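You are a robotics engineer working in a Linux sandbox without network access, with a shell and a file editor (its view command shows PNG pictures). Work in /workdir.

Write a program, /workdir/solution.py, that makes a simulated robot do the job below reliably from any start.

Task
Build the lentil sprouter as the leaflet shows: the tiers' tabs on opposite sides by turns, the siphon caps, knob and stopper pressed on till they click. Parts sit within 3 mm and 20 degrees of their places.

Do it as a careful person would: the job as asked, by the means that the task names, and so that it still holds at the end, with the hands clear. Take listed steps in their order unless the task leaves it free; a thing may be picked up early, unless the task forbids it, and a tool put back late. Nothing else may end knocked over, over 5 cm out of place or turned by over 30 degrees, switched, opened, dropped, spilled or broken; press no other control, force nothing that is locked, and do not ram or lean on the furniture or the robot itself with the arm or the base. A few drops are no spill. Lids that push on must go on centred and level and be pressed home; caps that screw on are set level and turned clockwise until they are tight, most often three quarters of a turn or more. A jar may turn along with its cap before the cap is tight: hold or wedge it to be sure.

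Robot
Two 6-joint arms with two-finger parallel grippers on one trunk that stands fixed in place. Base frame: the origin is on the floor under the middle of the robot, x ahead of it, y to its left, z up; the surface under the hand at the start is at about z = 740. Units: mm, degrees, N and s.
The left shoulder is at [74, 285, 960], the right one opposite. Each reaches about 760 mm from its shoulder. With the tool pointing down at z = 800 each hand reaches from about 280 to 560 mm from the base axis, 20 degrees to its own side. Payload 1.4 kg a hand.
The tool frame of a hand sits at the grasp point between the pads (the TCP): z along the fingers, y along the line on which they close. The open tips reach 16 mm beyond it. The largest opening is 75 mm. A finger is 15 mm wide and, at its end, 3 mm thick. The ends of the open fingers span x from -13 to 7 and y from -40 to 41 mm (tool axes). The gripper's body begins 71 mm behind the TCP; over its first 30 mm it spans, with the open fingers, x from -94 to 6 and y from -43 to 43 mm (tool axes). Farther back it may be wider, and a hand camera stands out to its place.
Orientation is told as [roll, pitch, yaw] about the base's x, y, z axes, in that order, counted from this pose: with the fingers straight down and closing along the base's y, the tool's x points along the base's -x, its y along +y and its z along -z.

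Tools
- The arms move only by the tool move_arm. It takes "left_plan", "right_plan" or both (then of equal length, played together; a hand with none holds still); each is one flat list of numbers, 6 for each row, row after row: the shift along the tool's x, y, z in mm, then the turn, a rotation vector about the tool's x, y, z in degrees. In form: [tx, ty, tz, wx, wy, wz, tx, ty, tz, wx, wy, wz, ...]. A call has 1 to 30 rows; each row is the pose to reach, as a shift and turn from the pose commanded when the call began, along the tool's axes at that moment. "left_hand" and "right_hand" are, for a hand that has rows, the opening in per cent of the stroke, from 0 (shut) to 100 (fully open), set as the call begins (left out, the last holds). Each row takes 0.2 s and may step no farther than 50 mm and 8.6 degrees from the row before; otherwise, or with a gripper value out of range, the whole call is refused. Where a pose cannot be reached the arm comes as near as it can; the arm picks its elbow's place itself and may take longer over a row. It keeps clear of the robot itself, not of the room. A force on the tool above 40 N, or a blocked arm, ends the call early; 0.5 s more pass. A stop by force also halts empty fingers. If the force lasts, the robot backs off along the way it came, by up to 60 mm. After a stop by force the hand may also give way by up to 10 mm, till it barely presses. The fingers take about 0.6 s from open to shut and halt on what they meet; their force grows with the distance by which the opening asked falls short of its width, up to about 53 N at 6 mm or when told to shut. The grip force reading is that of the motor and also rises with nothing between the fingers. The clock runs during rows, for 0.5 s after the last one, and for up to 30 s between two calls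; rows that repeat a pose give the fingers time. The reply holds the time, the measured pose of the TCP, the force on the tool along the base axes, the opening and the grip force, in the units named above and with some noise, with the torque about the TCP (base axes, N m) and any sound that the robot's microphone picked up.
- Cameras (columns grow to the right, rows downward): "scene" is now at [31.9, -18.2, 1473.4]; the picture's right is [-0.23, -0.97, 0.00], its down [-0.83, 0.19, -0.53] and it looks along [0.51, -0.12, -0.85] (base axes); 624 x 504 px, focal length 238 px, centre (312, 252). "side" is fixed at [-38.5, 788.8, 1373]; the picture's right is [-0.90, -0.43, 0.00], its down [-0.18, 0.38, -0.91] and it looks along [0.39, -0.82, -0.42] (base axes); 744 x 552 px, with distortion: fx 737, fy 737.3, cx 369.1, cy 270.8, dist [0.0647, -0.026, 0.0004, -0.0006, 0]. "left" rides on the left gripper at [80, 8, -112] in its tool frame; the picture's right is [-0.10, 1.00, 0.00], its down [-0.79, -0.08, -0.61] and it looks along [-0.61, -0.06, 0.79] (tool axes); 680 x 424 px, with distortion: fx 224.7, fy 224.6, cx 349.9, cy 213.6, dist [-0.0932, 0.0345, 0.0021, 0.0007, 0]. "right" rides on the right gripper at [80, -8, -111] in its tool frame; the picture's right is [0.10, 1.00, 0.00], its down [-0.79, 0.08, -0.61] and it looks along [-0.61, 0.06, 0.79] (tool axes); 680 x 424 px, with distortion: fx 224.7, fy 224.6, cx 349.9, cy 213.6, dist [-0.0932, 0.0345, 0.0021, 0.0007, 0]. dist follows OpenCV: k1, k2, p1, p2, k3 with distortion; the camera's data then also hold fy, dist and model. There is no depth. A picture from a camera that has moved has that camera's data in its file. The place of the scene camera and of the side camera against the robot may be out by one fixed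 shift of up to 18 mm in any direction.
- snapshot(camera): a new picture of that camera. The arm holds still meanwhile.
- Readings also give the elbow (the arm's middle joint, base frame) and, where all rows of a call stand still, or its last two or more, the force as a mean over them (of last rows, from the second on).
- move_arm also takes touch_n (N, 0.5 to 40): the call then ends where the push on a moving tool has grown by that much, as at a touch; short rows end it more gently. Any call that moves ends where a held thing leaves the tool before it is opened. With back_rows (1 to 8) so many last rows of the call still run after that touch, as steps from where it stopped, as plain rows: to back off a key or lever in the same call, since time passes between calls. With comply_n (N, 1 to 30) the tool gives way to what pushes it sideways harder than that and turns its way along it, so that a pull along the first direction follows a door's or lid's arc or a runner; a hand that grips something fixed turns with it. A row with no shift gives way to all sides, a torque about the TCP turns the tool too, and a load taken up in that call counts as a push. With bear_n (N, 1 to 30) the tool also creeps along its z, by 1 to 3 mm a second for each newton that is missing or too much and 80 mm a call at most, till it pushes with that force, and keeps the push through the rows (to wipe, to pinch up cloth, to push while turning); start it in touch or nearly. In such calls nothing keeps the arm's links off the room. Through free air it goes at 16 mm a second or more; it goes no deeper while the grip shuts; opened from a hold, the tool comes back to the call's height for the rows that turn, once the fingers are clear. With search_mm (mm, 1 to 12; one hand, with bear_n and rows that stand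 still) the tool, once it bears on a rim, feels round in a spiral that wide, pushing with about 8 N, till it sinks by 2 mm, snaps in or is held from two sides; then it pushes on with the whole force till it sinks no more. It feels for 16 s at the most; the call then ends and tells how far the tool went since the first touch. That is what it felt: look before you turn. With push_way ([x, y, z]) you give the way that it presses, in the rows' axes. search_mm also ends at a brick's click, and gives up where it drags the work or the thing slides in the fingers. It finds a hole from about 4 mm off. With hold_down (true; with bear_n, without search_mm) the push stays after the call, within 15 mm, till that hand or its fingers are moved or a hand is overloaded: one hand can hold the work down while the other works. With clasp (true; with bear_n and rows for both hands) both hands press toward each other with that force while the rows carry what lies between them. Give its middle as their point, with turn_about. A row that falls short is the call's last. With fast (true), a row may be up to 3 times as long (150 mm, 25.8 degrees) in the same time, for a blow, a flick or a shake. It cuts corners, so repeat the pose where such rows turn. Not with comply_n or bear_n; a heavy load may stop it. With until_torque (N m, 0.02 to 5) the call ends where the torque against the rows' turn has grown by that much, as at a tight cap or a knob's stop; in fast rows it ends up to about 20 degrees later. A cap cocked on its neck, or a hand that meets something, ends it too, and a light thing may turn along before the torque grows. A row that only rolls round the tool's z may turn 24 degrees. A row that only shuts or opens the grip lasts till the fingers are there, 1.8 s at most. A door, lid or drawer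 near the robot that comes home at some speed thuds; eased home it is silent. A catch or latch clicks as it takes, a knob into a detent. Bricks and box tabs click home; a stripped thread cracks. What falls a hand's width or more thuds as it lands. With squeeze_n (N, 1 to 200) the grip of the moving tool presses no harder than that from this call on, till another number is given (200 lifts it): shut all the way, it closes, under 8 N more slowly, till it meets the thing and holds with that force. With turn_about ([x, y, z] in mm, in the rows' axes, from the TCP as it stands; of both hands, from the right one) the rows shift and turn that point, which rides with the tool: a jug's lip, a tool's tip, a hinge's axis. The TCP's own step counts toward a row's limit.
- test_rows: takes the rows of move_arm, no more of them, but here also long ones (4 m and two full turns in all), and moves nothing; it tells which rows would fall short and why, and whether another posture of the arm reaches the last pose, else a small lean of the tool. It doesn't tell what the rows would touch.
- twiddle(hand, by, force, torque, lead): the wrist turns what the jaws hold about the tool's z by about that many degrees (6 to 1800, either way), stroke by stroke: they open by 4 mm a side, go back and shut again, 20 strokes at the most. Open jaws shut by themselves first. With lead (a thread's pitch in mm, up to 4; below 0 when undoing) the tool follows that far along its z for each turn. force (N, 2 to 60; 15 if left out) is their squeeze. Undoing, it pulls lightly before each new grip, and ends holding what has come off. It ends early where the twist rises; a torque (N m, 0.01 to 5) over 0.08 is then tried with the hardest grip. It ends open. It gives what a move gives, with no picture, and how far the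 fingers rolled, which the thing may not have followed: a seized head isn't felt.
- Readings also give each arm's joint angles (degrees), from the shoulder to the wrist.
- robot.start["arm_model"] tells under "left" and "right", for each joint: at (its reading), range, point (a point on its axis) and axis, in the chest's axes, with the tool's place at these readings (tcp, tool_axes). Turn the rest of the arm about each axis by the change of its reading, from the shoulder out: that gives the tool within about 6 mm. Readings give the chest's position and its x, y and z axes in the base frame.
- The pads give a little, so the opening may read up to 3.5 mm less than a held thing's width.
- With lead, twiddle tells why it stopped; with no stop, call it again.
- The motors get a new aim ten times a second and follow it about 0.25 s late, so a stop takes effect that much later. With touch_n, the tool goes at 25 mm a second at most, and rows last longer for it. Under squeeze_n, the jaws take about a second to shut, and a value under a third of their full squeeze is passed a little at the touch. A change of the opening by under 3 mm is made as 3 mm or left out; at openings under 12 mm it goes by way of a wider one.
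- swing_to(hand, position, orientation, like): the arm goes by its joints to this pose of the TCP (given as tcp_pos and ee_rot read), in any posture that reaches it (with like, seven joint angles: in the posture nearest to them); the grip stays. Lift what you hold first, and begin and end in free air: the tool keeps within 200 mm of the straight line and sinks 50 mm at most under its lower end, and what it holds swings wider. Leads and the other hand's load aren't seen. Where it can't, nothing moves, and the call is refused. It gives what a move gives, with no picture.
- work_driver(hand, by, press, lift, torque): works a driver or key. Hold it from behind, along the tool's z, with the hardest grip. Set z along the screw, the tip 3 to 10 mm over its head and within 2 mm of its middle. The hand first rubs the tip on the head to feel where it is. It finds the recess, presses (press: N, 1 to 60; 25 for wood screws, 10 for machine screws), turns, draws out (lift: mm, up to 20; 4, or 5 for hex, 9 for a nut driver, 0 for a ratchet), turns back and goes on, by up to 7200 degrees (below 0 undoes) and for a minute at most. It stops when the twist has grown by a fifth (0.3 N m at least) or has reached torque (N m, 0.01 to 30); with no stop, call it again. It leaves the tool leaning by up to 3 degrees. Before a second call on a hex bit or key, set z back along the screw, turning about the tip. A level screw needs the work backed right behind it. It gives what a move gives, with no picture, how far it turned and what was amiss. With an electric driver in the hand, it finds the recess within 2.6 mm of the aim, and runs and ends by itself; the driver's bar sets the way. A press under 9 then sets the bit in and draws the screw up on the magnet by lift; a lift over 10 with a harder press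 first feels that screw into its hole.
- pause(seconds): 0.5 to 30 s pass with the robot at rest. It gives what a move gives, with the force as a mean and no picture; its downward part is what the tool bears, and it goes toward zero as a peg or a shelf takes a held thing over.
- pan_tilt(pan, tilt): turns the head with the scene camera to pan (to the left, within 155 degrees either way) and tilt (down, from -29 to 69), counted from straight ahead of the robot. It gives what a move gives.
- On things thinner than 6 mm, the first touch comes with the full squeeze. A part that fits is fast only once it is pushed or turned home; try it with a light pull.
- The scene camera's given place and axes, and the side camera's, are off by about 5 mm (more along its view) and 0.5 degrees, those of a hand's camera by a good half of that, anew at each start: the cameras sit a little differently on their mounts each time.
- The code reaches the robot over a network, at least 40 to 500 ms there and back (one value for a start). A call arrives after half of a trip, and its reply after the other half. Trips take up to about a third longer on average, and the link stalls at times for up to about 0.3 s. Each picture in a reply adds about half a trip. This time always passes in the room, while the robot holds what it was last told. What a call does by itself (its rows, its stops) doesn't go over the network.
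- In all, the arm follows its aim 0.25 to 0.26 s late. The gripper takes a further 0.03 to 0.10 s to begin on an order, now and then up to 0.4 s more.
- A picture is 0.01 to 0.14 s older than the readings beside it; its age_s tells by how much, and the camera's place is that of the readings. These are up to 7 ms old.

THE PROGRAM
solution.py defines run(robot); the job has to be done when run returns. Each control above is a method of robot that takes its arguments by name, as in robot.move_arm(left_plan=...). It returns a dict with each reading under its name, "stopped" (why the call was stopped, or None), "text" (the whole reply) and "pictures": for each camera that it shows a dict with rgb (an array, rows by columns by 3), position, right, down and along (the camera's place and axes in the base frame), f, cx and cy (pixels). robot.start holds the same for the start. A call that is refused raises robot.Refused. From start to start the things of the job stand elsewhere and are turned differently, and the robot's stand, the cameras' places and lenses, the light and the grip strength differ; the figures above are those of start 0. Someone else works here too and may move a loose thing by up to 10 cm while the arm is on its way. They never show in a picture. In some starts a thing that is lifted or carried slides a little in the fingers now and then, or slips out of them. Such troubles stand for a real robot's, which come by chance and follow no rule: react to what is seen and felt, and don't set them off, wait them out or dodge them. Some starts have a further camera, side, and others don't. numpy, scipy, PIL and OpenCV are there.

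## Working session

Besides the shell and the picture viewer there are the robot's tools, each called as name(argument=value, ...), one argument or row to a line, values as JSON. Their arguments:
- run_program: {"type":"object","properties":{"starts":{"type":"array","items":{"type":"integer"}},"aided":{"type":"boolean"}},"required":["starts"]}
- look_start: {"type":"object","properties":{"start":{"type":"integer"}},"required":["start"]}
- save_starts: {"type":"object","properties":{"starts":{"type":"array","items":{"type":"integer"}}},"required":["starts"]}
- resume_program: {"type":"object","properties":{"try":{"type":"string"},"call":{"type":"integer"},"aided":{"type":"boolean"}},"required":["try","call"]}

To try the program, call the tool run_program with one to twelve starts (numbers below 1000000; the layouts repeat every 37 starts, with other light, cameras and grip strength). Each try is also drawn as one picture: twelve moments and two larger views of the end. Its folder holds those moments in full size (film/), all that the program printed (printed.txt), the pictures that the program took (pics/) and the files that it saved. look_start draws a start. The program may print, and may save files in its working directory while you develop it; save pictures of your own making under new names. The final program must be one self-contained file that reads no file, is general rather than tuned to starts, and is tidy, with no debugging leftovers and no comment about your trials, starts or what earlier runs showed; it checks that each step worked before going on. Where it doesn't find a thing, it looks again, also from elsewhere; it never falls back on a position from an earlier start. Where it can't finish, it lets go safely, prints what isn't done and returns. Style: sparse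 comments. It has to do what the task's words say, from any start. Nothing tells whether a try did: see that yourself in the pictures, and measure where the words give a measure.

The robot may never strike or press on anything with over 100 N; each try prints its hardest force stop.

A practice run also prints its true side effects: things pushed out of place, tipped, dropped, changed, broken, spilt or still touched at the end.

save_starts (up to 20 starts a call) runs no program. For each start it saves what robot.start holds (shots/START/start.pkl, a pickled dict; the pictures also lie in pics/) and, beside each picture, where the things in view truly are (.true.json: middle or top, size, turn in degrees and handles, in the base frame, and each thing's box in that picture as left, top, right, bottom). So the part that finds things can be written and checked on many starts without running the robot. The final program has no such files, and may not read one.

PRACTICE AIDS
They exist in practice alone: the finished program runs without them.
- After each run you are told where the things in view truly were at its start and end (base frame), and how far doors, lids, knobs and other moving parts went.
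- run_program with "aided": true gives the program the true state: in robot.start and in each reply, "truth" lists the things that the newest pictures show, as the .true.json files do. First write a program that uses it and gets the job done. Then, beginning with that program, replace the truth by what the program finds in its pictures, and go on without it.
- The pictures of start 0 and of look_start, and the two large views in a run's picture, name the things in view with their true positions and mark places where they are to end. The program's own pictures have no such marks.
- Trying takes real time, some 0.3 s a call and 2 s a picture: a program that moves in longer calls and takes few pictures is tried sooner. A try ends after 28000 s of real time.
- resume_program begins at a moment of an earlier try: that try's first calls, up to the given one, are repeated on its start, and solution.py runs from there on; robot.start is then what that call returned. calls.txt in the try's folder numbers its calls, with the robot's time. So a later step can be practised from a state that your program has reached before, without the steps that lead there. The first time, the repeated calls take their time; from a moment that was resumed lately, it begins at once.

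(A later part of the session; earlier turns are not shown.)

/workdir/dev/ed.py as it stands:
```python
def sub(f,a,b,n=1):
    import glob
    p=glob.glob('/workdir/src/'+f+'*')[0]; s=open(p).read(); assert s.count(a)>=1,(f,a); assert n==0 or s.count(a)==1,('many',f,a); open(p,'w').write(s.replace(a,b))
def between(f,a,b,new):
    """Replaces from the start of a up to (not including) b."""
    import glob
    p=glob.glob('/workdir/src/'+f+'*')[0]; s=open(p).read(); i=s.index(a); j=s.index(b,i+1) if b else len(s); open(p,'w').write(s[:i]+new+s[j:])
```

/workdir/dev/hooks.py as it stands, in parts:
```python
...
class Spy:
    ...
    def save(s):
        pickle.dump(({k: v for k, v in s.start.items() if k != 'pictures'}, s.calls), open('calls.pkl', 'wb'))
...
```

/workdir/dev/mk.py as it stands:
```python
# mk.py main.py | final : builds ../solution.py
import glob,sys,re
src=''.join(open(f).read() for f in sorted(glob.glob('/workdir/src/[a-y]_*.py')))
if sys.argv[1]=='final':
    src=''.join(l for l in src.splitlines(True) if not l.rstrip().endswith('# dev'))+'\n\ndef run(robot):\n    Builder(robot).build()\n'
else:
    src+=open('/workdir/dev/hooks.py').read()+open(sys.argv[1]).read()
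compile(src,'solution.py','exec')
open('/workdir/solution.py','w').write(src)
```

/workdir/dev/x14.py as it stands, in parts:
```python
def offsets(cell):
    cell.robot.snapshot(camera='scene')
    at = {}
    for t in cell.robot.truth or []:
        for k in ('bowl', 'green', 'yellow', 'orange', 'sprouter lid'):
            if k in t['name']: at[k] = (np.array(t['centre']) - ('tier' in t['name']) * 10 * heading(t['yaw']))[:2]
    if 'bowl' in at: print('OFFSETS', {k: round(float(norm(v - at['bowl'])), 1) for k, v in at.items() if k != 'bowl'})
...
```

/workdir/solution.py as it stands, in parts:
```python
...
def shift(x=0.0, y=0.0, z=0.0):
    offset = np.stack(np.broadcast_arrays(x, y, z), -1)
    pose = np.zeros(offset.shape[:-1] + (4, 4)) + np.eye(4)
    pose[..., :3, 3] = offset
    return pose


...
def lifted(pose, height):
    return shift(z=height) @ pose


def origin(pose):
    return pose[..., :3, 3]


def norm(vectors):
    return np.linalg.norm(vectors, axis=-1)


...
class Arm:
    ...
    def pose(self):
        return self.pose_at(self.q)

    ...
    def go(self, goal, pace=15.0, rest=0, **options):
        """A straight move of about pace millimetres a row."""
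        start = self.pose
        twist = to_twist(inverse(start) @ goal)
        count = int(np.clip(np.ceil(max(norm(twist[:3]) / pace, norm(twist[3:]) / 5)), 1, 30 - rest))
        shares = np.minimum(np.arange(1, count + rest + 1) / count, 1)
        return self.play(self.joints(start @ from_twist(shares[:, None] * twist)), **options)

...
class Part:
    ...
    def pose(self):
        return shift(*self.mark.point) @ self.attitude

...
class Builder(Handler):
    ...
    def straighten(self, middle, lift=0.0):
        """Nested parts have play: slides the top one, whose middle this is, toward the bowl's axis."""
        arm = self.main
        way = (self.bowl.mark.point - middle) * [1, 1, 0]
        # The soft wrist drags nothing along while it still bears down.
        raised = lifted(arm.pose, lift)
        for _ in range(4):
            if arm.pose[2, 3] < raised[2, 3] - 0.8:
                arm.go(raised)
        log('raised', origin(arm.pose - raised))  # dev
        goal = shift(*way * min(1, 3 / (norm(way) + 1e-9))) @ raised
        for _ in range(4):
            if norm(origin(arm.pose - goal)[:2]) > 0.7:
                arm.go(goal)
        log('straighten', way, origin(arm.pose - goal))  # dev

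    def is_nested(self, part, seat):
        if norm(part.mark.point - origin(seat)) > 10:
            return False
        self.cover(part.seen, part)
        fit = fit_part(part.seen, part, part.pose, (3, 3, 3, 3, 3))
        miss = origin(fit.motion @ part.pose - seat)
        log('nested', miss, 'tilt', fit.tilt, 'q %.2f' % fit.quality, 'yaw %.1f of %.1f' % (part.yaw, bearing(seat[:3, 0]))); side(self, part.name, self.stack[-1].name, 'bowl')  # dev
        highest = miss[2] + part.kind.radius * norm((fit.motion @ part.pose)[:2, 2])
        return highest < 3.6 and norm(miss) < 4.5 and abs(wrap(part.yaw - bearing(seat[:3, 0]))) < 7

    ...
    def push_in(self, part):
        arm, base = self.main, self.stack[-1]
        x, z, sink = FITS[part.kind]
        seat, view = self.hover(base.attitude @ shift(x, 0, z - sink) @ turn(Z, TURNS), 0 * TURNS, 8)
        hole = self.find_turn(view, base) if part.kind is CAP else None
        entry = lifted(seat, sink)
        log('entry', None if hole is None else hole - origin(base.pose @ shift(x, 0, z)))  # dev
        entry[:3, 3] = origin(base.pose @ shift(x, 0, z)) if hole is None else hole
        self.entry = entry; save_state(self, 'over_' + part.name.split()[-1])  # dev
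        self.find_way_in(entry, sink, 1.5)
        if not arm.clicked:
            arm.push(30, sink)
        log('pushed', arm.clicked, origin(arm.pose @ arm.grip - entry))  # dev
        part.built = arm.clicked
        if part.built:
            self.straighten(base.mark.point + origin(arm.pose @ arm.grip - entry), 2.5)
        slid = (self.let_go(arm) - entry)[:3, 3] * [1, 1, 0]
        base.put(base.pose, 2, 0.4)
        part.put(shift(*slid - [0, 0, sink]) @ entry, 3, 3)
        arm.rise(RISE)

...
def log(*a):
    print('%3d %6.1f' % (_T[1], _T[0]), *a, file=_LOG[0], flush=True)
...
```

```bash
cd /workdir/runs; for s in 149 155; do echo == $s; grep -E "TRUTH (sprouter|green|yellow|orange)|straighten|raised|HEARD [^s]" 051_start$s/out.txt | sed 's/ sprouting//; s/sprouter //; s/ tilt 0.*//' | grep -v -E "catch bowl" | cut -c1-100; done; for s in 112 109; do echo == $s; grep -E "straighten|raised" 051_start$s/out.txt| cut -c1-100 | paste - - | awk '{$1="";$2="";print}'; done
```

```text
== 149
 60   99.5 raised [0. 0. 0.]
 64  102.9 straighten [-0.62  1.76 -0.  ] [-1.01 -0.32  0.48]
 70  112.1 TRUTH green tier [541.93 175.07 805.  ] yaw -45.0
134  223.4 raised [-0.19 -0.1  -0.8 ]
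135  224.3 straighten [ 1.17 -1.73 -0.  ] [0.44 0.37 0.8 ]
138  227.6 TRUTH green tier [542.81 175.95 805.  ] yaw -44.0
159  264.4 raised [0. 0. 0.]
163  267.8 straighten [-1.08 -0.47 -0.  ] [0.89 0.08 0.13]
169  274.3 TRUTH green tier [543.81 174.95 805.  ] yaw -44.0
169  274.3 TRUTH yellow tier [544.19 173.05 841.  ] yaw 136.0
313  522.2 raised [ 0.48 -0.2   0.5 ]
314  523.1 straighten [ 0.42  1.19 -0.  ] [ 0.05 -0.43  0.5 ]
317  526.5 TRUTH yellow tier [543.19 175.05 841.  ] yaw 136.0
338  561.8 raised [0. 0. 0.]
342  565.2 straighten [-1.15  0.57 -0.  ] [-0.02  0.2  -0.63]
348  570.6 TRUTH yellow tier [543.19 174.05 841.  ] yaw 136.0
348  570.6 TRUTH orange tier [543.05 174.19 877.  ] yaw -46.0
378  612.0 raised [ 0.08  0.19 -0.8 ]
381  614.6 straighten [-1.07 -0.11 -0.  ] [ 0.35  0.02 -0.75]
384  618.0 TRUTH orange tier [543.93 174.07 877.  ] yaw -45.0
409  651.0 raised [0. 0. 0.]
413  654.4 straighten [-1.65 -0.39 -0.  ] [-0.81 -0.19  0.13]
419  663.1 TRUTH orange tier [542.93 175.07 877.  ] yaw -45.0
419  663.1 TRUTH lid [542. 175. 904.] yaw -14.0
437  684.0 raised [0. 0. 0.]
441  687.6 straighten [-1.32 -0.97 -0.  ] [ 0.96 -0.47  0.06]
447  693.4 TRUTH orange tier [542.93 175.07 877.  ] yaw -45.0
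447  693.4 TRUTH lid [544. 176. 904.] yaw -46.0
491  749.8 raised [-1.38 -0.08 -0.11]
492  750.7 straighten [ 0.52 -1.6  -0.  ] [-0.34  0.06 -0.88]
495  754.0 TRUTH lid [545. 176. 904.] yaw -45.0
542  813.7 raised [-0.04 -0.02 -0.58]
545  816.3 straighten [-2.51 -2.39 -0.  ] [ 0.19  0.55 -0.85]
548  819.7 TRUTH lid [545. 175. 904.] yaw -43.0
== 155
 58   89.9 raised [0. 0. 0.]
 59   90.8 straighten [ 0.23  1.81 -0.  ] [-0.03 -0.4  -0.21]
 65   97.7 TRUTH green tier [543.69 175.82 805.  ] yaw -43.0
130  213.0 raised [ 0.08 -0.21 -0.31]
132  214.7 straighten [-2.24 -1.41 -0.  ] [ 0.23 -0.3  -0.93]
135  218.1 TRUTH green tier [541.69 175.82 805.  ] yaw -43.0
155  247.6 raised [0. 0. 0.]
156  248.5 straighten [-0.72  1.16 -0.  ] [ 0.54 -0.24 -0.59]
162  254.3 TRUTH green tier [542.69 175.82 805.  ] yaw -43.0
162  254.3 TRUTH yellow tier [543.19 175.05 841.  ] yaw 136.0
222  354.9 raised [ 0.69 -0.21 -0.14]
223  355.7 straighten [-0.19  0.26 -0.  ] [-0.5   0.04 -0.77]
226  359.3 TRUTH yellow tier [542.07 176.93 841.  ] yaw 135.0
246  393.2 raised [0. 0. 0.]
248  394.9 straighten [-0.96 -0.51 -0.  ] [ 0.47 -0.2   0.04]
254  400.7 TRUTH yellow tier [542.07 176.93 841.  ] yaw 135.0
254  400.7 TRUTH orange tier [542.93 177.07 877.  ] yaw -45.0
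283  441.0 raised [ 0.19  0.3  -0.41]
285  442.9 straighten [-0.79 -0.33 -0.  ] [-0.2  -0.38 -1.08]
288  446.3 TRUTH orange tier [541.93 177.07 877.  ] yaw -45.0
311  475.0 raised [0. 0. 0.]
313  476.8 straighten [-2.4 -0.7 -0. ] [ 0.6  -0.2   0.28]
319  483.9 TRUTH orange tier [542.93 177.07 877.  ] yaw -45.0
319  483.9 TRUTH lid [543. 176. 904.] yaw -45.0
360  536.5 raised [-0.39  0.81 -0.79]
360  536.5 straighten [-0.09  0.25 -0.  ] [-0.3   0.56 -0.79]
363  539.9 TRUTH lid [544. 177. 904.] yaw -45.0
402  589.9 raised [-1.28  0.81 -0.68]
404  591.7 straighten [-3.97 -1.87 -0.  ] [ 0.31  0.07 -0.86]
407  595.0 TRUTH lid [544. 178. 904.] yaw -44.0
== 112
  raised [0. 0. 0.] 56 101.2 straighten [-0.57 2.38 -0. ] [ 0.28 0. -0.11]
  raised [ 0.27 -0.01 -0.65] 125 223.6 straighten [ 0.66 -0.5 -0. ] [-0.39 0.5 -0.65]
  raised [0. 0. 0.] 159 277.1 straighten [-1.65 0.4 -0. ] [-0.63 0.16 0.08]
  raised [ 0.28 -0.7 0.98] 289 508.9 straighten [-1.24 0.09 -0. ] [1.03 0.01 0.72]
  raised [0. 0. 0.] 315 553.7 straighten [-2.29 0.84 -0. ] [-0.24 -0.3 -0.03]
  raised [ 0.76 -0.28 0.93] 358 616.5 straighten [ 0.11 1.96 -0. ] [-0.63 -0.13 -1.2 ]
  raised [0. 0. 0.] 384 655.0 straighten [-0.32 2.56 -0. ] [ 0.08 -0.44 -1.23]
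  raised [0. 0. 0.] 410 689.8 straighten [-0.52 1.08 -0. ] [ 0.16 -0.14 -0.51]
  raised [ 0.26 0. -0.03] 458 760.9 straighten [-0.24 -0.24 -0. ] [ 0.49 0.25 -0.03]
  raised [-0.93 -0.19 -0.23] 519 840.7 straighten [-3.08 -2.02 -0. ] [ 0.57 0. -0.71]
== 109
  raised [0. 0. 0.] 75 111.6 straighten [-0.85 1.08 -0. ] [ 0.6 -0.29 -0.23]
  raised [-0.19 0.4 1.3 ] 146 213.8 straighten [-0.65 1.51 -0. ] [-0.23 0.27 -1.18]
  raised [0. 0. 0.] 174 249.6 straighten [-1.07 0.1 -0. ] [0.79 0.1 0.54]
  raised [ 0.7 -0.3 1.99] 238 355.3 straighten [-2.99 -0.4 -0. ] [ 0.67 0.13 -1.8 ]
  raised [0. 0. 0.] 283 406.1 straighten [-1.77 3.15 -0. ] [ 0.51 -0.43 -0.1 ]
  raised [ 0.49 -0.3 -0.68] 320 454.8 straighten [-1.49 2.19 -0. ] [-0.28 0.49 -0.81]
  raised [0. 0. 0.] 348 491.9 straighten [-1.99 2.04 -0. ] [-0.6 0.65 0.24]
  raised [-0.2 0.7 -0.38] 403 554.6 straighten [ 2.05 2.89 -0. ] [ 0.08 -0.89 -0.59]
  raised [-1.82 -0.18 -0.76] 448 610.1 straighten [-0.07 -0.47 -0. ] [ 0.27 0.46 -0.59]
```

```bash
cd /workdir/dev && cat > e20.py <<'E'
from ed import *
sub('h_',"arm.grip - entry), 2.5)","arm.grip - entry), 2.0)")
sub('h_',"min(1, 3 / (norm(way) + 1e-9))","min(1, 4 / (norm(way) + 1e-9))")
E
python e20.py && python mk.py final && cp ../solution.py final_v2.py && diff final_v1.py final_v2.py
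```

```text
1828c1828
<     def straighten(self, middle):
---
>     def straighten(self, middle, lift=0.0):
1832,1833c1832,1838
<         goal = shift(*way * min(1, 3 / (norm(way) + 1e-9))) @ arm.pose
<         for _ in range(3):
---
>         # The soft wrist drags nothing along while it still bears down.
>         raised = lifted(arm.pose, lift)
>         for _ in range(4):
>             if arm.pose[2, 3] < raised[2, 3] - 0.8:
>                 arm.go(raised)
>         goal = shift(*way * min(1, 4 / (norm(way) + 1e-9))) @ raised
>         for _ in range(4):
1897c1902
<             self.straighten(base.mark.point + origin(arm.pose @ arm.grip - entry))
---
>             self.straighten(base.mark.point + origin(arm.pose @ arm.grip - entry), 2.0)
```

run_program(
  starts=[185,186,187,188,189,190,191,192,193,194,195,198],
  aided=false,
)

```text
start 185: the program ran to its end; ended at 770 s after 456 calls; force stops 0; side effects: none; picture: runs/052_start185/film.png
truly, at the start (base frame, mm): sprouter catch bowl middle [579.0, -189.0, 765.0], turned -89.0 degrees; green sprouting tier middle [611.0, -360.0, 761.0], turned -9.0 degrees; yellow sprouting tier middle [421.0, 60.0, 761.0], turned 37.0 degrees; orange sprouting tier middle [596.0, -20.0, 761.0], turned 43.0 degrees; sprouter lid middle [411.0, -418.0, 752.0], turned 179.0 degrees; siphon cap middle [459.0, -108.0, 749.0], turned -150.0 degrees; siphon cap middle [442.0, -198.0, 751.0], turned -67.0 degrees; siphon cap middle [413.0, -152.0, 749.0], turned 29.0 degrees; wooden lid knob middle [353.0, -77.0, 754.0], turned -6.0 degrees; filler stopper middle [425.0, -259.0, 752.0], turned 23.0 degrees; vent cap middle [378.0, 188.0, 748.0], turned -89.0 degrees; stuffer crosshead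 middle [472.0, 250.0, 751.0], turned -85.0 degrees; wing nut middle [381.0, 328.0, 750.0], turned -59.0 degrees; hand wheel middle [568.0, 186.0, 752.0], turned -89.0 degrees
truly, at the end (base frame, mm): sprouter catch bowl middle [579.0, -189.0, 765.0], turned -89.0 degrees; green sprouting tier middle [578.0, -199.0, 805.0], turned -88.0 degrees; yellow sprouting tier middle [578.0, -179.0, 841.0], turned 93.0 degrees; orange sprouting tier middle [579.0, -198.0, 877.0], turned -84.0 degrees; sprouter lid middle [577.0, -189.0, 904.0], turned -84.0 degrees; siphon cap middle [579.0, -213.0, 805.0], turned -158.0 degrees; siphon cap middle [581.0, -212.0, 877.0], turned -13.0 degrees; siphon cap middle [578.0, -165.0, 841.0], turned -138.0 degrees; wooden lid knob middle [577.0, -189.0, 916.0], turned 101.0 degrees; filler stopper middle [581.0, -223.0, 915.0], turned 138.0 degrees; wing nut middle [380.0, 413.0, 750.0], turned -119.0 degrees; wing nut middle [381.0, 328.0, 750.0], turned -59.0 degrees; stuffing nozzle middle [410.0, 514.0, 751.0], turned -89.0 degrees; vent cap middle [378.0, 188.0, 748.0], turned -89.0 degrees
The sprouter is built.

start 186: the program ran to its end; ended at 763 s after 435 calls; force stops 0; side effects: none; picture: runs/052_start186/film.png
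truly, at the start (base frame, mm): sprouter catch bowl middle [543.0, 176.0, 765.0], turned -44.0 degrees; green sprouting tier middle [687.0, 77.0, 761.0], turned 36.0 degrees; yellow sprouting tier middle [266.0, 249.0, 761.0], turned -96.0 degrees; orange sprouting tier middle [433.0, 318.0, 761.0], turned 51.0 degrees; sprouter lid middle [577.0, -106.0, 752.0], turned 67.0 degrees; siphon cap middle [400.0, 149.0, 749.0], turned 26.0 degrees; siphon cap middle [564.0, 37.0, 751.0], turned -45.0 degrees; siphon cap middle [424.0, 82.0, 749.0], turned 67.0 degrees; wooden lid knob middle [437.0, -30.0, 754.0], turned -25.0 degrees; filler stopper middle [377.0, 46.0, 752.0], turned 62.0 degrees; hand wheel middle [270.0, 433.0, 752.0], turned -44.0 degrees; stuffer crosshead middle [157.0, 410.0, 751.0], turned -40.0 degrees; stuffer piston middle [234.0, 532.0, 822.0], turned -104.0 degrees; wing nut middle [37.0, 402.0, 750.0], turned -14.0 degrees; leaflet middle [716.0, 354.0, 873.0], turned -44.0 degrees
truly, at the end (base frame, mm): sprouter catch bowl middle [543.0, 176.0, 765.0], turned -44.0 degrees; green sprouting tier middle [551.0, 169.0, 805.0], turned -41.0 degrees; yellow sprouting tier middle [536.0, 182.0, 841.0], turned 141.0 degrees; orange sprouting tier middle [553.0, 170.0, 877.0], turned -41.0 degrees; sprouter lid middle [544.0, 176.0, 904.0], turned -40.0 degrees; siphon cap middle [562.0, 160.0, 805.0], turned -72.0 degrees; siphon cap middle [563.0, 160.0, 877.0], turned -65.0 degrees; siphon cap middle [526.0, 191.0, 841.0], turned -46.0 degrees; wooden lid knob middle [544.0, 176.0, 916.0], turned 116.0 degrees; filler stopper middle [571.0, 154.0, 915.0], turned 153.0 degrees; hand wheel middle [270.0, 433.0, 752.0], turned -44.0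 degrees; stuffer crosshead middle [157.0, 410.0, 751.0], turned -40.0 degrees; stuffer piston middle [234.0, 532.0, 822.0], turned -104.0 degrees; wing nut middle [37.0, 402.0, 750.0], turned -14.0 degrees; wing nut middle [-24.0, 461.0, 750.0], turned -74.0 degrees
The sprouter is built.

start 187: the program ran to its end; ended at 771 s after 507 calls; force stops 0; side effects: none; picture: runs/052_start187/film.png
truly, at the start (base frame, mm): sprouter catch bowl middle [649.0, -189.0, 765.0], turned -89.0 degrees; green sprouting tier middle [682.0, -360.0, 761.0], turned -9.0 degrees; yellow sprouting tier middle [497.0, 58.0, 761.0], turned 58.0 degrees; orange sprouting tier middle [675.0, -11.0, 761.0], turned 6.0 degrees; sprouter lid middle [507.0, -381.0, 752.0], turned -69.0 degrees; siphon cap middle [463.0, -172.0, 749.0], turned -164.0 degrees; siphon cap middle [582.0, -272.0, 751.0], turned -109.0 degrees; siphon cap middle [453.0, -244.0, 749.0], turned -149.0 degrees; wooden lid knob middle [400.0, -151.0, 754.0], turned -168.0 degrees; filler stopper middle [428.0, -279.0, 752.0], turned 11.0 degrees; vent cap middle [449.0, 188.0, 748.0], turned -89.0 degrees; stuffer crosshead middle [543.0, 250.0, 751.0], turned -85.0 degrees; wing nut middle [452.0, 328.0, 750.0], turned -59.0 degrees
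truly, at the end (base frame, mm): sprouter catch bowl middle [578.0, -163.0, 765.0], turned -86.0 degrees; green sprouting tier middle [577.0, -174.0, 805.0], turned -89.0 degrees; yellow sprouting tier middle [576.0, -155.0, 841.0], turned 91.0 degrees; orange sprouting tier middle [577.0, -175.0, 877.0], turned -86.0 degrees; sprouter lid middle [577.0, -164.0, 904.0], turned -88.0 degrees; siphon cap middle [577.0, -188.0, 805.0], turned -168.0 degrees; siphon cap middle [576.0, -141.0, 841.0], turned -127.0 degrees; siphon cap middle [578.0, -189.0, 877.0], turned 140.0 degrees; wooden lid knob middle [577.0, -164.0, 916.0], turned -55.0 degrees; filler stopper middle [578.0, -199.0, 915.0], turned 101.0 degrees; wing nut middle [451.0, 413.0, 750.0], turned -119.0 degrees; wing nut middle [452.0, 328.0, 750.0], turned -59.0 degrees; stuffing nozzle middle [480.0, 514.0, 751.0], turned -89.0 degrees
The sprouter is built.

start 188: the program ran to its end; ended at 722 s after 439 calls; force stops 0; side effects: none; picture: runs/052_start188/film.png
truly, at the start (base frame, mm): sprouter catch bowl middle [508.0, -189.0, 765.0], turned -89.0 degrees; green sprouting tier middle [540.0, -360.0, 761.0], turned -9.0 degrees; yellow sprouting tier middle [367.0, 39.0, 761.0], turned 49.0 degrees; orange sprouting tier middle [533.0, -12.0, 761.0], turned 29.0 degrees; sprouter lid middle [366.0, -381.0, 752.0], turned -69.0 degrees; siphon cap middle [368.0, -132.0, 749.0], turned -97.0 degrees; siphon cap middle [341.0, -223.0, 749.0], turned -52.0 degrees; siphon cap middle [437.0, -291.0, 751.0], turned -102.0 degrees; wooden lid knob middle [287.0, -79.0, 754.0], turned 59.0 degrees; filler stopper middle [285.0, -168.0, 752.0], turned 62.0 degrees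; vent cap middle [307.0, 188.0, 748.0], turned -89.0 degrees; stuffer crosshead middle [401.0, 250.0, 751.0], turned -85.0 degrees; hand wheel middle [497.0, 186.0, 752.0], turned -89.0 degrees; wing nut middle [310.0, 328.0, 750.0], turned -59.0 degrees; stuffer piston middle [541.0, 282.0, 822.0], turned -149.0 degrees
truly, at the end (base frame, mm): sprouter catch bowl middle [508.0, -189.0, 765.0], turned -89.0 degrees; green sprouting tier middle [508.0, -199.0, 805.0], turned -90.0 degrees; yellow sprouting tier middle [507.0, -179.0, 841.0], turned 92.0 degrees; orange sprouting tier middle [508.0, -199.0, 877.0], turned -86.0 degrees; sprouter lid middle [508.0, -188.0, 904.0], turned -86.0 degrees; siphon cap middle [508.0, -213.0, 805.0], turned -41.0 degrees; siphon cap middle [509.0, -213.0, 877.0], turned -89.0 degrees; siphon cap middle [507.0, -165.0, 841.0], turned -79.0 degrees; wooden lid knob middle [508.0, -188.0, 916.0], turned 43.0 degrees; filler stopper middle [510.0, -223.0, 915.0], turned 45.0 degrees; wing nut middle [309.0, 413.0, 750.0], turned -119.0 degrees; wing nut middle [310.0, 328.0, 750.0], turned -59.0 degrees; stuffing nozzle middle [339.0, 514.0, 751.0], turned -89.0 degrees; vent cap middle [307.0, 188.0, 748.0], turned -89.0 degrees; piston seal middle [401.0, 640.0, 745.0], turned -89.0 degrees; stuffer crosshead middle [401.0, 250.0, 751.0], turned -85.0 degrees
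Trouble: the siphon cap is not where it was.
The sprouter is built.

start 189: the program ran to its end; ended at 811 s after 442 calls; force stops 0; side effects: none; picture: runs/052_start189/film.png
truly, at the start (base frame, mm): sprouter catch bowl middle [614.0, -224.0, 765.0], turned -89.0 degrees; green sprouting tier middle [646.0, -395.0, 761.0], turned -9.0 degrees; yellow sprouting tier middle [459.0, 24.0, 761.0], turned 89.0 degrees; orange sprouting tier middle [647.0, -47.0, 761.0], turned 22.0 degrees; sprouter lid middle [471.0, -405.0, 752.0], turned -57.0 degrees; siphon cap middle [521.0, -154.0, 751.0], turned -52.0 degrees; siphon cap middle [451.0, -275.0, 751.0], turned -95.0 degrees; siphon cap middle [545.0, -317.0, 749.0], turned 149.0 degrees; wooden lid knob middle [394.0, -347.0, 754.0], turned -128.0 degrees; filler stopper middle [421.0, -235.0, 752.0], turned -110.0 degrees; vent cap middle [413.0, 153.0, 748.0], turned -89.0 degrees; stuffer crosshead middle [508.0, 214.0, 751.0], turned -85.0 degrees; wing nut middle [416.0, 293.0, 750.0], turned -59.0 degrees; hand wheel middle [603.0, 151.0, 752.0], turned -89.0 degrees
truly, at the end (base frame, mm): sprouter catch bowl middle [614.0, -224.0, 765.0], turned -89.0 degrees; green sprouting tier middle [614.0, -235.0, 805.0], turned -88.0 degrees; yellow sprouting tier middle [613.0, -215.0, 841.0], turned 92.0 degrees; orange sprouting tier middle [614.0, -235.0, 877.0], turned -82.0 degrees; sprouter lid middle [612.0, -225.0, 904.0], turned -84.0 degrees; siphon cap middle [613.0, -201.0, 841.0], turned -69.0 degrees; siphon cap middle [616.0, -248.0, 877.0], turned -40.0 degrees; siphon cap middle [614.0, -249.0, 805.0], turned -172.0 degrees; wooden lid knob middle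 [612.0, -225.0, 916.0], turned -62.0 degrees; filler stopper middle [616.0, -260.0, 915.0], turned 2.0 degrees; wing nut middle [415.0, 378.0, 750.0], turned -119.0 degrees; stuffing nozzle middle [445.0, 478.0, 751.0], turned -89.0 degrees; wing nut middle [416.0, 293.0, 750.0], turned -59.0 degrees
The sprouter is built.

start 190: the program ran to its end; ended at 615 s after 391 calls; force stops 0; side effects: none; picture: runs/052_start190/film.png
truly, at the start (base frame, mm): sprouter catch bowl middle [508.0, -189.0, 765.0], turned -89.0 degrees; green sprouting tier middle [540.0, -360.0, 761.0], turned -9.0 degrees; yellow sprouting tier middle [322.0, 30.0, 761.0], turned -65.0 degrees; orange sprouting tier middle [535.0, -17.0, 761.0], turned 11.0 degrees; sprouter lid middle [366.0, -381.0, 752.0], turned -69.0 degrees; siphon cap middle [387.0, -86.0, 749.0], turned 9.0 degrees; siphon cap middle [322.0, -203.0, 749.0], turned 152.0 degrees; siphon cap middle [361.0, -145.0, 751.0], turned -108.0 degrees; wooden lid knob middle [297.0, -242.0, 754.0], turned -26.0 degrees; filler stopper middle [282.0, -133.0, 752.0], turned -68.0 degrees; vent cap middle [307.0, 188.0, 748.0], turned -89.0 degrees; hand wheel middle [497.0, 186.0, 752.0], turned -89.0 degrees; stuffer crosshead middle [402.0, 250.0, 751.0], turned -85.0 degrees; wing nut middle [310.0, 328.0, 750.0], turned -59.0 degrees
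truly, at the end (base frame, mm): sprouter catch bowl middle [508.0, -189.0, 765.0], turned -89.0 degrees; green sprouting tier middle [508.0, -200.0, 805.0], turned -90.0 degrees; yellow sprouting tier middle [508.0, -181.0, 841.0], turned 91.0 degrees; orange sprouting tier middle [508.0, -200.0, 877.0], turned -90.0 degrees; sprouter lid middle [507.0, -189.0, 904.0], turned -91.0 degrees; siphon cap middle [508.0, -214.0, 805.0], turned 57.0 degrees; siphon cap middle [508.0, -167.0, 841.0], turned -129.0 degrees; siphon cap middle [508.0, -214.0, 877.0], turned -30.0 degrees; wooden lid knob middle [507.0, -189.0, 916.0], turned 103.0 degrees; filler stopper middle [507.0, -224.0, 915.0], turned -90.0 degrees; wing nut middle [309.0, 413.0, 750.0], turned -119.0 degrees; stuffing nozzle middle [339.0, 514.0, 751.0], turned -89.0 degrees; wing nut middle [310.0, 328.0, 750.0], turned -59.0 degrees; vent cap middle [307.0, 188.0, 748.0], turned -89.0 degrees; piston seal middle [401.0, 640.0, 745.0], turned -89.0 degrees; stuffer crosshead middle [402.0, 250.0, 751.0], turned -85.0 degrees
The sprouter is built.

start 191: the program ran to its end; ended at 603 s after 393 calls; force stops 0; side effects: none; picture: runs/052_start191/film.png
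truly, at the start (base frame, mm): sprouter catch bowl middle [579.0, -189.0, 765.0], turned -89.0 degrees; green sprouting tier middle [611.0, -360.0, 761.0], turned -9.0 degrees; yellow sprouting tier middle [430.0, 4.0, 761.0], turned 59.0 degrees; orange sprouting tier middle [606.0, -17.0, 761.0], turned 11.0 degrees; sprouter lid middle [425.0, -395.0, 752.0], turned -48.0 degrees; siphon cap middle [451.0, -260.0, 749.0], turned -44.0 degrees; siphon cap middle [500.0, -112.0, 751.0], turned -78.0 degrees; siphon cap middle [510.0, -303.0, 749.0], turned 45.0 degrees; wooden lid knob middle [353.0, -241.0, 754.0], turned 76.0 degrees; filler stopper middle [378.0, -126.0, 752.0], turned -161.0 degrees; wing nut middle [380.0, 413.0, 750.0], turned -119.0 degrees; wing nut middle [381.0, 328.0, 750.0], turned -59.0 degrees; stuffing nozzle middle [410.0, 514.0, 751.0], turned -89.0 degrees; vent cap middle [378.0, 188.0, 748.0], turned -89.0 degrees; stuffer crosshead middle [472.0, 250.0, 751.0], turned -85.0 degrees; stuffer stand middle [570.0, 441.0, 824.0], turned -89.0 degrees
truly, at the end (base frame, mm): sprouter catch bowl middle [579.0, -189.0, 765.0], turned -89.0 degrees; green sprouting tier middle [578.0, -199.0, 805.0], turned -90.0 degrees; yellow sprouting tier middle [577.0, -180.0, 841.0], turned 90.0 degrees; orange sprouting tier middle [576.0, -200.0, 877.0], turned -90.0 degrees; sprouter lid middle [576.0, -190.0, 904.0], turned -90.0 degrees; siphon cap middle [577.0, -166.0, 841.0], turned 12.0 degrees; siphon cap middle [577.0, -214.0, 877.0], turned -70.0 degrees; siphon cap middle [578.0, -213.0, 805.0], turned -142.0 degrees; wooden lid knob middle [576.0, -190.0, 916.0], turned -156.0 degrees; filler stopper middle [575.0, -225.0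, 915.0], turned -73.0 degrees; wing nut middle [380.0, 413.0, 750.0], turned -119.0 degrees; wing nut middle [381.0, 328.0, 750.0], turned -59.0 degrees; stuffing nozzle middle [410.0, 514.0, 751.0], turned -89.0 degrees; vent cap middle [378.0, 188.0, 748.0], turned -89.0 degrees
The sprouter is built.

start 192: the program ran to its end; ended at 823 s after 450 calls; force stops 0; side effects: none; picture: runs/052_start192/film.png
truly, at the start (base frame, mm): sprouter catch bowl middle [543.0, 176.0, 765.0], turned -44.0 degrees; green sprouting tier middle [686.0, 61.0, 761.0], turned 10.0 degrees; yellow sprouting tier middle [294.0, 239.0, 761.0], turned 101.0 degrees; orange sprouting tier middle [440.0, 317.0, 761.0], turned 56.0 degrees; sprouter lid middle [592.0, -120.0, 752.0], turned -26.0 degrees; siphon cap middle [394.0, 118.0, 749.0], turned -26.0 degrees; siphon cap middle [446.0, 77.0, 751.0], turned -37.0 degrees; siphon cap middle [565.0, 62.0, 749.0], turned 52.0 degrees; wooden lid knob middle [363.0, 66.0, 754.0], turned -16.0 degrees; filler stopper middle [488.0, 29.0, 752.0], turned -84.0 degrees; hand wheel middle [270.0, 433.0, 752.0], turned -44.0 degrees; stuffer crosshead middle [157.0, 410.0, 751.0], turned -40.0 degrees; stuffer piston middle [234.0, 532.0, 822.0], turned -104.0 degrees; leaflet middle [716.0, 354.0, 873.0], turned -44.0 degrees
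truly, at the end (base frame, mm): sprouter catch bowl middle [543.0, 175.0, 765.0], turned -44.0 degrees; green sprouting tier middle [550.0, 169.0, 805.0], turned -43.0 degrees; yellow sprouting tier middle [535.0, 183.0, 841.0], turned 137.0 degrees; orange sprouting tier middle [548.0, 170.0, 877.0], turned -44.0 degrees; sprouter lid middle [540.0, 177.0, 904.0], turned -43.0 degrees; siphon cap middle [524.0, 193.0, 841.0], turned -40.0 degrees; siphon cap middle [558.0, 160.0, 877.0], turned 10.0 degrees; wooden lid knob middle [540.0, 177.0, 916.0], turned 60.0 degrees; filler stopper middle [566.0, 153.0, 915.0], turned -28.0 degrees; hand wheel middle [270.0, 433.0, 752.0], turned -44.0 degrees; stuffer crosshead middle [157.0, 410.0, 751.0], turned -40.0 degrees; stuffer piston middle [234.0, 532.0, 822.0], turned -104.0 degrees; stuffer stand middle [92.0, 615.0, 824.0], turned -44.0 degrees
Trouble: the siphon cap is not where it was.
The sprouter is built.

start 193: the program ran to its end; ended at 770 s after 463 calls; force stops 0; side effects: none; picture: runs/052_start193/film.png
truly, at the start (base frame, mm): sprouter catch bowl middle [570.0, -209.0, 765.0], turned -118.0 degrees; green sprouting tier middle [546.0, -402.0, 761.0], turned -20.0 degrees; yellow sprouting tier middle [373.0, -39.0, 761.0], turned -136.0 degrees; orange sprouting tier middle [593.0, -6.0, 761.0], turned 48.0 degrees; sprouter lid middle [345.0, -451.0, 752.0], turned -25.0 degrees; siphon cap middle [404.0, -144.0, 749.0], turned -137.0 degrees; siphon cap middle [350.0, -221.0, 749.0], turned -144.0 degrees; siphon cap middle [443.0, -187.0, 749.0], turned 112.0 degrees; wooden lid knob middle [332.0, -139.0, 754.0], turned 114.0 degrees; filler stopper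 middle [341.0, -286.0, 752.0], turned 150.0 degrees; vent cap middle [343.0, 153.0, 748.0], turned -89.0 degrees; stuffer crosshead middle [437.0, 214.0, 751.0], turned -85.0 degrees; hand wheel middle [533.0, 151.0, 752.0], turned -89.0 degrees; wing nut middle [346.0, 293.0, 750.0], turned -59.0 degrees; stuffer piston middle [576.0, 246.0, 822.0], turned -149.0 degrees
truly, at the end (base frame, mm): sprouter catch bowl middle [570.0, -209.0, 765.0], turned -118.0 degrees; green sprouting tier middle [570.0, -220.0, 805.0], turned -89.0 degrees; yellow sprouting tier middle [569.0, -201.0, 841.0], turned 91.0 degrees; orange sprouting tier middle [570.0, -220.0, 877.0], turned -86.0 degrees; sprouter lid middle [570.0, -210.0, 904.0], turned -86.0 degrees; siphon cap middle [569.0, -187.0, 841.0], turned -162.0 degrees; siphon cap middle [571.0, -234.0, 877.0], turned -170.0 degrees; siphon cap middle [570.0, -234.0, 805.0], turned -116.0 degrees; wooden lid knob middle [570.0, -210.0, 916.0], turned -141.0 degrees; filler stopper middle [572.0, -245.0, 915.0], turned -97.0 degrees; wing nut middle [345.0, 378.0, 750.0], turned -119.0 degrees; stuffing nozzle middle [374.0, 478.0, 751.0], turned -89.0 degrees; wing nut middle [346.0, 293.0, 750.0], turned -59.0 degrees; piston seal middle [436.0, 604.0, 745.0], turned -89.0 degrees; vent cap middle [343.0, 153.0, 748.0], turned -89.0 degrees
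The sprouter is built.

start 194: the program ran to its end; ended at 801 s after 451 calls; force stops 0; side effects: none; picture: runs/052_start194/film.png
truly, at the start (base frame, mm): sprouter catch bowl middle [579.0, -260.0, 765.0], turned -89.0 degrees; green sprouting tier middle [611.0, -431.0, 761.0], turned -9.0 degrees; yellow sprouting tier middle [454.0, -25.0, 761.0], turned 27.0 degrees; orange sprouting tier middle [606.0, -75.0, 761.0], turned 30.0 degrees; sprouter lid middle [387.0, -407.0, 752.0], turned -29.0 degrees; siphon cap middle [457.0, -195.0, 749.0], turned -152.0 degrees; siphon cap middle [422.0, -294.0, 751.0], turned -72.0 degrees; siphon cap middle [490.0, -375.0, 749.0], turned -140.0 degrees; wooden lid knob middle [393.0, -220.0, 754.0], turned 179.0 degrees; filler stopper middle [378.0, -163.0, 752.0], turned 91.0 degrees; vent cap middle [378.0, 117.0, 748.0], turned -89.0 degrees; stuffer crosshead middle [472.0, 179.0, 751.0], turned -85.0 degrees; wing nut middle [381.0, 258.0, 750.0], turned -59.0 degrees; hand wheel middle [568.0, 115.0, 752.0], turned -89.0 degrees; wing nut middle [380.0, 343.0, 750.0], turned -119.0 degrees; stuffer piston middle [612.0, 211.0, 822.0], turned -149.0 degrees
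truly, at the end (base frame, mm): sprouter catch bowl middle [579.0, -260.0, 765.0], turned -89.0 degrees; green sprouting tier middle [578.0, -271.0, 805.0], turned -90.0 degrees; yellow sprouting tier middle [579.0, -250.0, 841.0], turned 85.0 degrees; orange sprouting tier middle [578.0, -271.0, 877.0], turned -92.0 degrees; sprouter lid middle [578.0, -261.0, 904.0], turned -92.0 degrees; siphon cap middle [578.0, -285.0, 805.0], turned 62.0 degrees; siphon cap middle [577.0, -285.0, 877.0], turned -4.0 degrees; siphon cap middle [580.0, -236.0, 841.0], turned -104.0 degrees; wooden lid knob middle [578.0, -261.0, 916.0], turned -53.0 degrees; filler stopper middle [577.0, -296.0, 915.0], turned -172.0 degrees; wing nut middle [380.0, 343.0, 750.0], turned -119.0 degrees; stuffing nozzle middle [410.0, 443.0, 751.0], turned -89.0 degrees; wing nut middle [381.0, 258.0, 750.0], turned -59.0 degrees; piston seal middle [472.0, 569.0, 745.0], turned -89.0 degrees
The sprouter is built.

start 195: the program ran to its end; ended at 906 s after 502 calls; force stops 0; side effects: none; picture: runs/052_start195/film.png
truly, at the start (base frame, mm): sprouter catch bowl middle [508.0, -189.0, 765.0], turned -89.0 degrees; green sprouting tier middle [540.0, -360.0, 761.0], turned -9.0 degrees; yellow sprouting tier middle [373.0, 36.0, 761.0], turned 41.0 degrees; orange sprouting tier middle [535.0, -17.0, 761.0], turned 11.0 degrees; sprouter lid middle [328.0, -393.0, 752.0], turned -152.0 degrees; siphon cap middle [348.0, -115.0, 749.0], turned -3.0 degrees; siphon cap middle [360.0, -194.0, 751.0], turned -66.0 degrees; siphon cap middle [429.0, -278.0, 749.0], turned -156.0 degrees; wooden lid knob middle [292.0, -126.0, 754.0], turned 167.0 degrees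; filler stopper middle [282.0, -216.0, 752.0], turned -149.0 degrees; vent cap middle [307.0, 188.0, 748.0], turned -89.0 degrees; stuffer crosshead middle [402.0, 250.0, 751.0], turned -85.0 degrees; hand wheel middle [497.0, 186.0, 752.0], turned -89.0 degrees; wing nut middle [310.0, 328.0, 750.0], turned -59.0 degrees; stuffer piston middle [541.0, 282.0, 822.0], turned -149.0 degrees
truly, at the end (base frame, mm): sprouter catch bowl middle [508.0, -189.0, 765.0], turned -89.0 degrees; green sprouting tier middle [508.0, -199.0, 805.0], turned -89.0 degrees; yellow sprouting tier middle [507.0, -179.0, 841.0], turned 91.0 degrees; orange sprouting tier middle [507.0, -199.0, 877.0], turned -87.0 degrees; sprouter lid middle [506.0, -189.0, 904.0], turned -86.0 degrees; siphon cap middle [507.0, -165.0, 841.0], turned -76.0 degrees; siphon cap middle [508.0, -213.0, 877.0], turned -55.0 degrees; siphon cap middle [509.0, -213.0, 805.0], turned 133.0 degrees; wooden lid knob middle [506.0, -189.0, 916.0], turned 150.0 degrees; filler stopper middle [509.0, -224.0, 915.0], turned -16.0 degrees; wing nut middle [309.0, 413.0, 750.0], turned -119.0 degrees; wing nut middle [310.0, 328.0, 750.0], turned -59.0 degrees; stuffing nozzle middle [339.0, 514.0, 751.0], turned -89.0 degrees; vent cap middle [307.0, 188.0, 748.0], turned -89.0 degrees; stuffer crosshead middle [402.0, 250.0, 751.0], turned -85.0 degrees; piston seal middle [401.0, 640.0, 745.0], turned -89.0 degrees
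Trouble: the siphon cap slipped out of the fingers.
Trouble: the siphon cap slipped out of the fingers.
The sprouter is built.

start 198: the program ran to its end; ended at 650 s after 451 calls; force stops 0; side effects: none; picture: runs/052_start198/film.png
truly, at the start (base frame, mm): sprouter catch bowl middle [543.0, 176.0, 765.0], turned -44.0 degrees; green sprouting tier middle [687.0, 77.0, 761.0], turned 36.0 degrees; yellow sprouting tier middle [278.0, 247.0, 761.0], turned 115.0 degrees; orange sprouting tier middle [439.0, 300.0, 761.0], turned 87.0 degrees; sprouter lid middle [578.0, -61.0, 752.0], turned -24.0 degrees; siphon cap middle [395.0, 142.0, 749.0], turned 33.0 degrees; siphon cap middle [487.0, 74.0, 751.0], turned -39.0 degrees; siphon cap middle [567.0, 48.0, 749.0], turned -147.0 degrees; wooden lid knob middle [387.0, 10.0, 754.0], turned -121.0 degrees; filler stopper middle [341.0, 97.0, 752.0], turned 21.0 degrees; hand wheel middle [270.0, 433.0, 752.0], turned -44.0 degrees; stuffer crosshead middle [157.0, 410.0, 751.0], turned -40.0 degrees; stuffer piston middle [234.0, 532.0, 822.0], turned -104.0 degrees; leaflet middle [716.0, 354.0, 873.0], turned -44.0 degrees
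truly, at the end (base frame, mm): sprouter catch bowl middle [543.0, 176.0, 765.0], turned -44.0 degrees; green sprouting tier middle [550.0, 168.0, 805.0], turned -44.0 degrees; yellow sprouting tier middle [536.0, 182.0, 841.0], turned 133.0 degrees; orange sprouting tier middle [550.0, 168.0, 877.0], turned -48.0 degrees; sprouter lid middle [542.0, 176.0, 904.0], turned -48.0 degrees; siphon cap middle [527.0, 192.0, 841.0], turned -11.0 degrees; siphon cap middle [559.0, 157.0, 877.0], turned -37.0 degrees; siphon cap middle [560.0, 158.0, 805.0], turned 153.0 degrees; wooden lid knob middle [542.0, 176.0, 916.0], turned 1.0 degrees; filler stopper middle [565.0, 150.0, 915.0], turned 132.0 degrees; stuffer crosshead middle [157.0, 410.0, 751.0], turned -40.0 degrees; hand wheel middle [270.0, 433.0, 752.0], turned -44.0 degrees; stuffer piston middle [234.0, 532.0, 822.0], turned -104.0 degrees
The sprouter is built.
```

```bash
cd /workdir/dev && cat > e21.py <<'E'
from ed import *
between('h_','    def straighten(self, middle','    def is_nested(',"""    def straighten(self, middle, pressed=False):
        \"\"\"Nested parts have play: slides the top one, whose middle this is, toward the bowl's axis.\"\"\"
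        arm = self.main
        way = (self.bowl.mark.point - middle) * [1, 1, 0]
        # After a push the middle is less sure, and the soft wrist drags nothing along until it is lifted.
        length, raised = min(norm(way) - 1.2 * pressed, 3), lifted(arm.pose, 2 * pressed)
        if length < 0.7:
            return
        for _ in range(4):
            if arm.pose[2, 3] < raised[2, 3] - 0.8:
                arm.go(raised)
        goal = shift(*way * length / norm(way)) @ raised
        for _ in range(3):
            if norm(origin(arm.pose - goal)[:2]) > 0.7:
                arm.go(goal)
        log('straighten', way, origin(arm.pose - goal))  # dev

""")
sub('h_',"arm.grip - entry), 2.0)","arm.grip - entry), pressed=True)")
E
python e21.py && python mk.py final && cp ../solution.py final_v3.py; cd ../runs/052_start192; grep -n -i -E "snap|click" calls.txt | grep -v snapshot | cut -c1-160 | head; ls pics | tr '\n' ' ' | sed 's/[0-9]*_[a-z]*.json//g' | cut -c1-1500; head -c 600 calls.txt
```

```text
 000_left.png  000_right.png  000_scene.png  000_side.png  006_scene.png  010_left.png  013_left.png  018_left.png  021_left.png  025_left.png  028_left.png  034_left.png  038_left.png  041_left.png  045_left.png  048_left.png  051_left.png  053_left.png  060_left.png  074_left.png  077_left.png  083_left.png  089_left.png  091_left.png  093_left.png  096_left.png  103_left.png  113_left.png  118_left.png  123_left.png  125_left.png  131_left.png  134_left.png  138_left.png  143_left.png  145_left.png  150_left.png  153_left.png  156_left.png  160_left.png  163_left.png  166_left.png  170_left.png  173_left.png  177_left.png  180_left.png  183_left.png  189_left.png  215_left.png  218_left.png  221_left.png  224_left.png  230_left.png  244_left.png  247_left.png  250_left.png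  254_left.png  256_left.png  259_left.png  261_left.png  268_left.png  277_left.png  281_left.png  284_left.png  287_left.png  290_left.png  296_left.png  313_left.png  317_left.png  320_left.png  323_left.png  330_left.png  342_left.png  345_left.png  348_left.png  352_left.png  355_left.png  358_left.png  363_left.png  383_left.png  386_left.png  389_left.png  391_left.png  393_left.png  399_left.png  412_left.png  415_left.png  418_left.png  422_left.png  425_left.png  427_left.png  432_left.png  455_left.png  458_left.png  461_left.png  464_left.png  466_left.png  468_left.png  474_left.png 
1 1.0 s test_rows
2 4.3 s move_arm
3 4.9 s test_rows
4 9.1 s move_arm
5 9.5 s snapshot
6 11.6 s test_rows
7 18.1 s move_arm
8 18.6 s snapshot
9 19.5 s test_rows
10 23.0 s move_arm
11 23.4 s snapshot
12 24.4 s test_rows
13 29.9 s move_arm
14 30.3 s snapshot
15 31.3 s test_rows
16 33.4 s move_arm
17 33.8 s snapshot
18 34.8 s test_rows
19 39.5 s move_arm
20 39.9 s snapshot
21 41.0 s test_rows
22 44.3 s move_arm
23 44.7 s snapshot
24 54.6 s test_rows
25 60.3 s move_arm
26 60.7 s snapshot
27 63.2 s test_rows
28 66.9 s move_arm
29 67.3 s snapshot
30 68.2 s test_rows
31 70.3 s move_arm
32 70.7 s snap
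```

```bash
cd /workdir/runs/052_start192/pics && python -c "
from PIL import Image, ImageDraw
n=['189','215','230','244','250','268']
W=Image.new('RGB',(1360,424*3))
for i,k in enumerate(n):
    im=Image.open(k+'_left.png').convert('RGB'); ImageDraw.Draw(im).text((5,5),k,fill='yellow'); W.paste(im,(680*(i%2),424*(i//2)))
W.save('/workdir/dev/tmp.png')"
```

```text
(no output)
```

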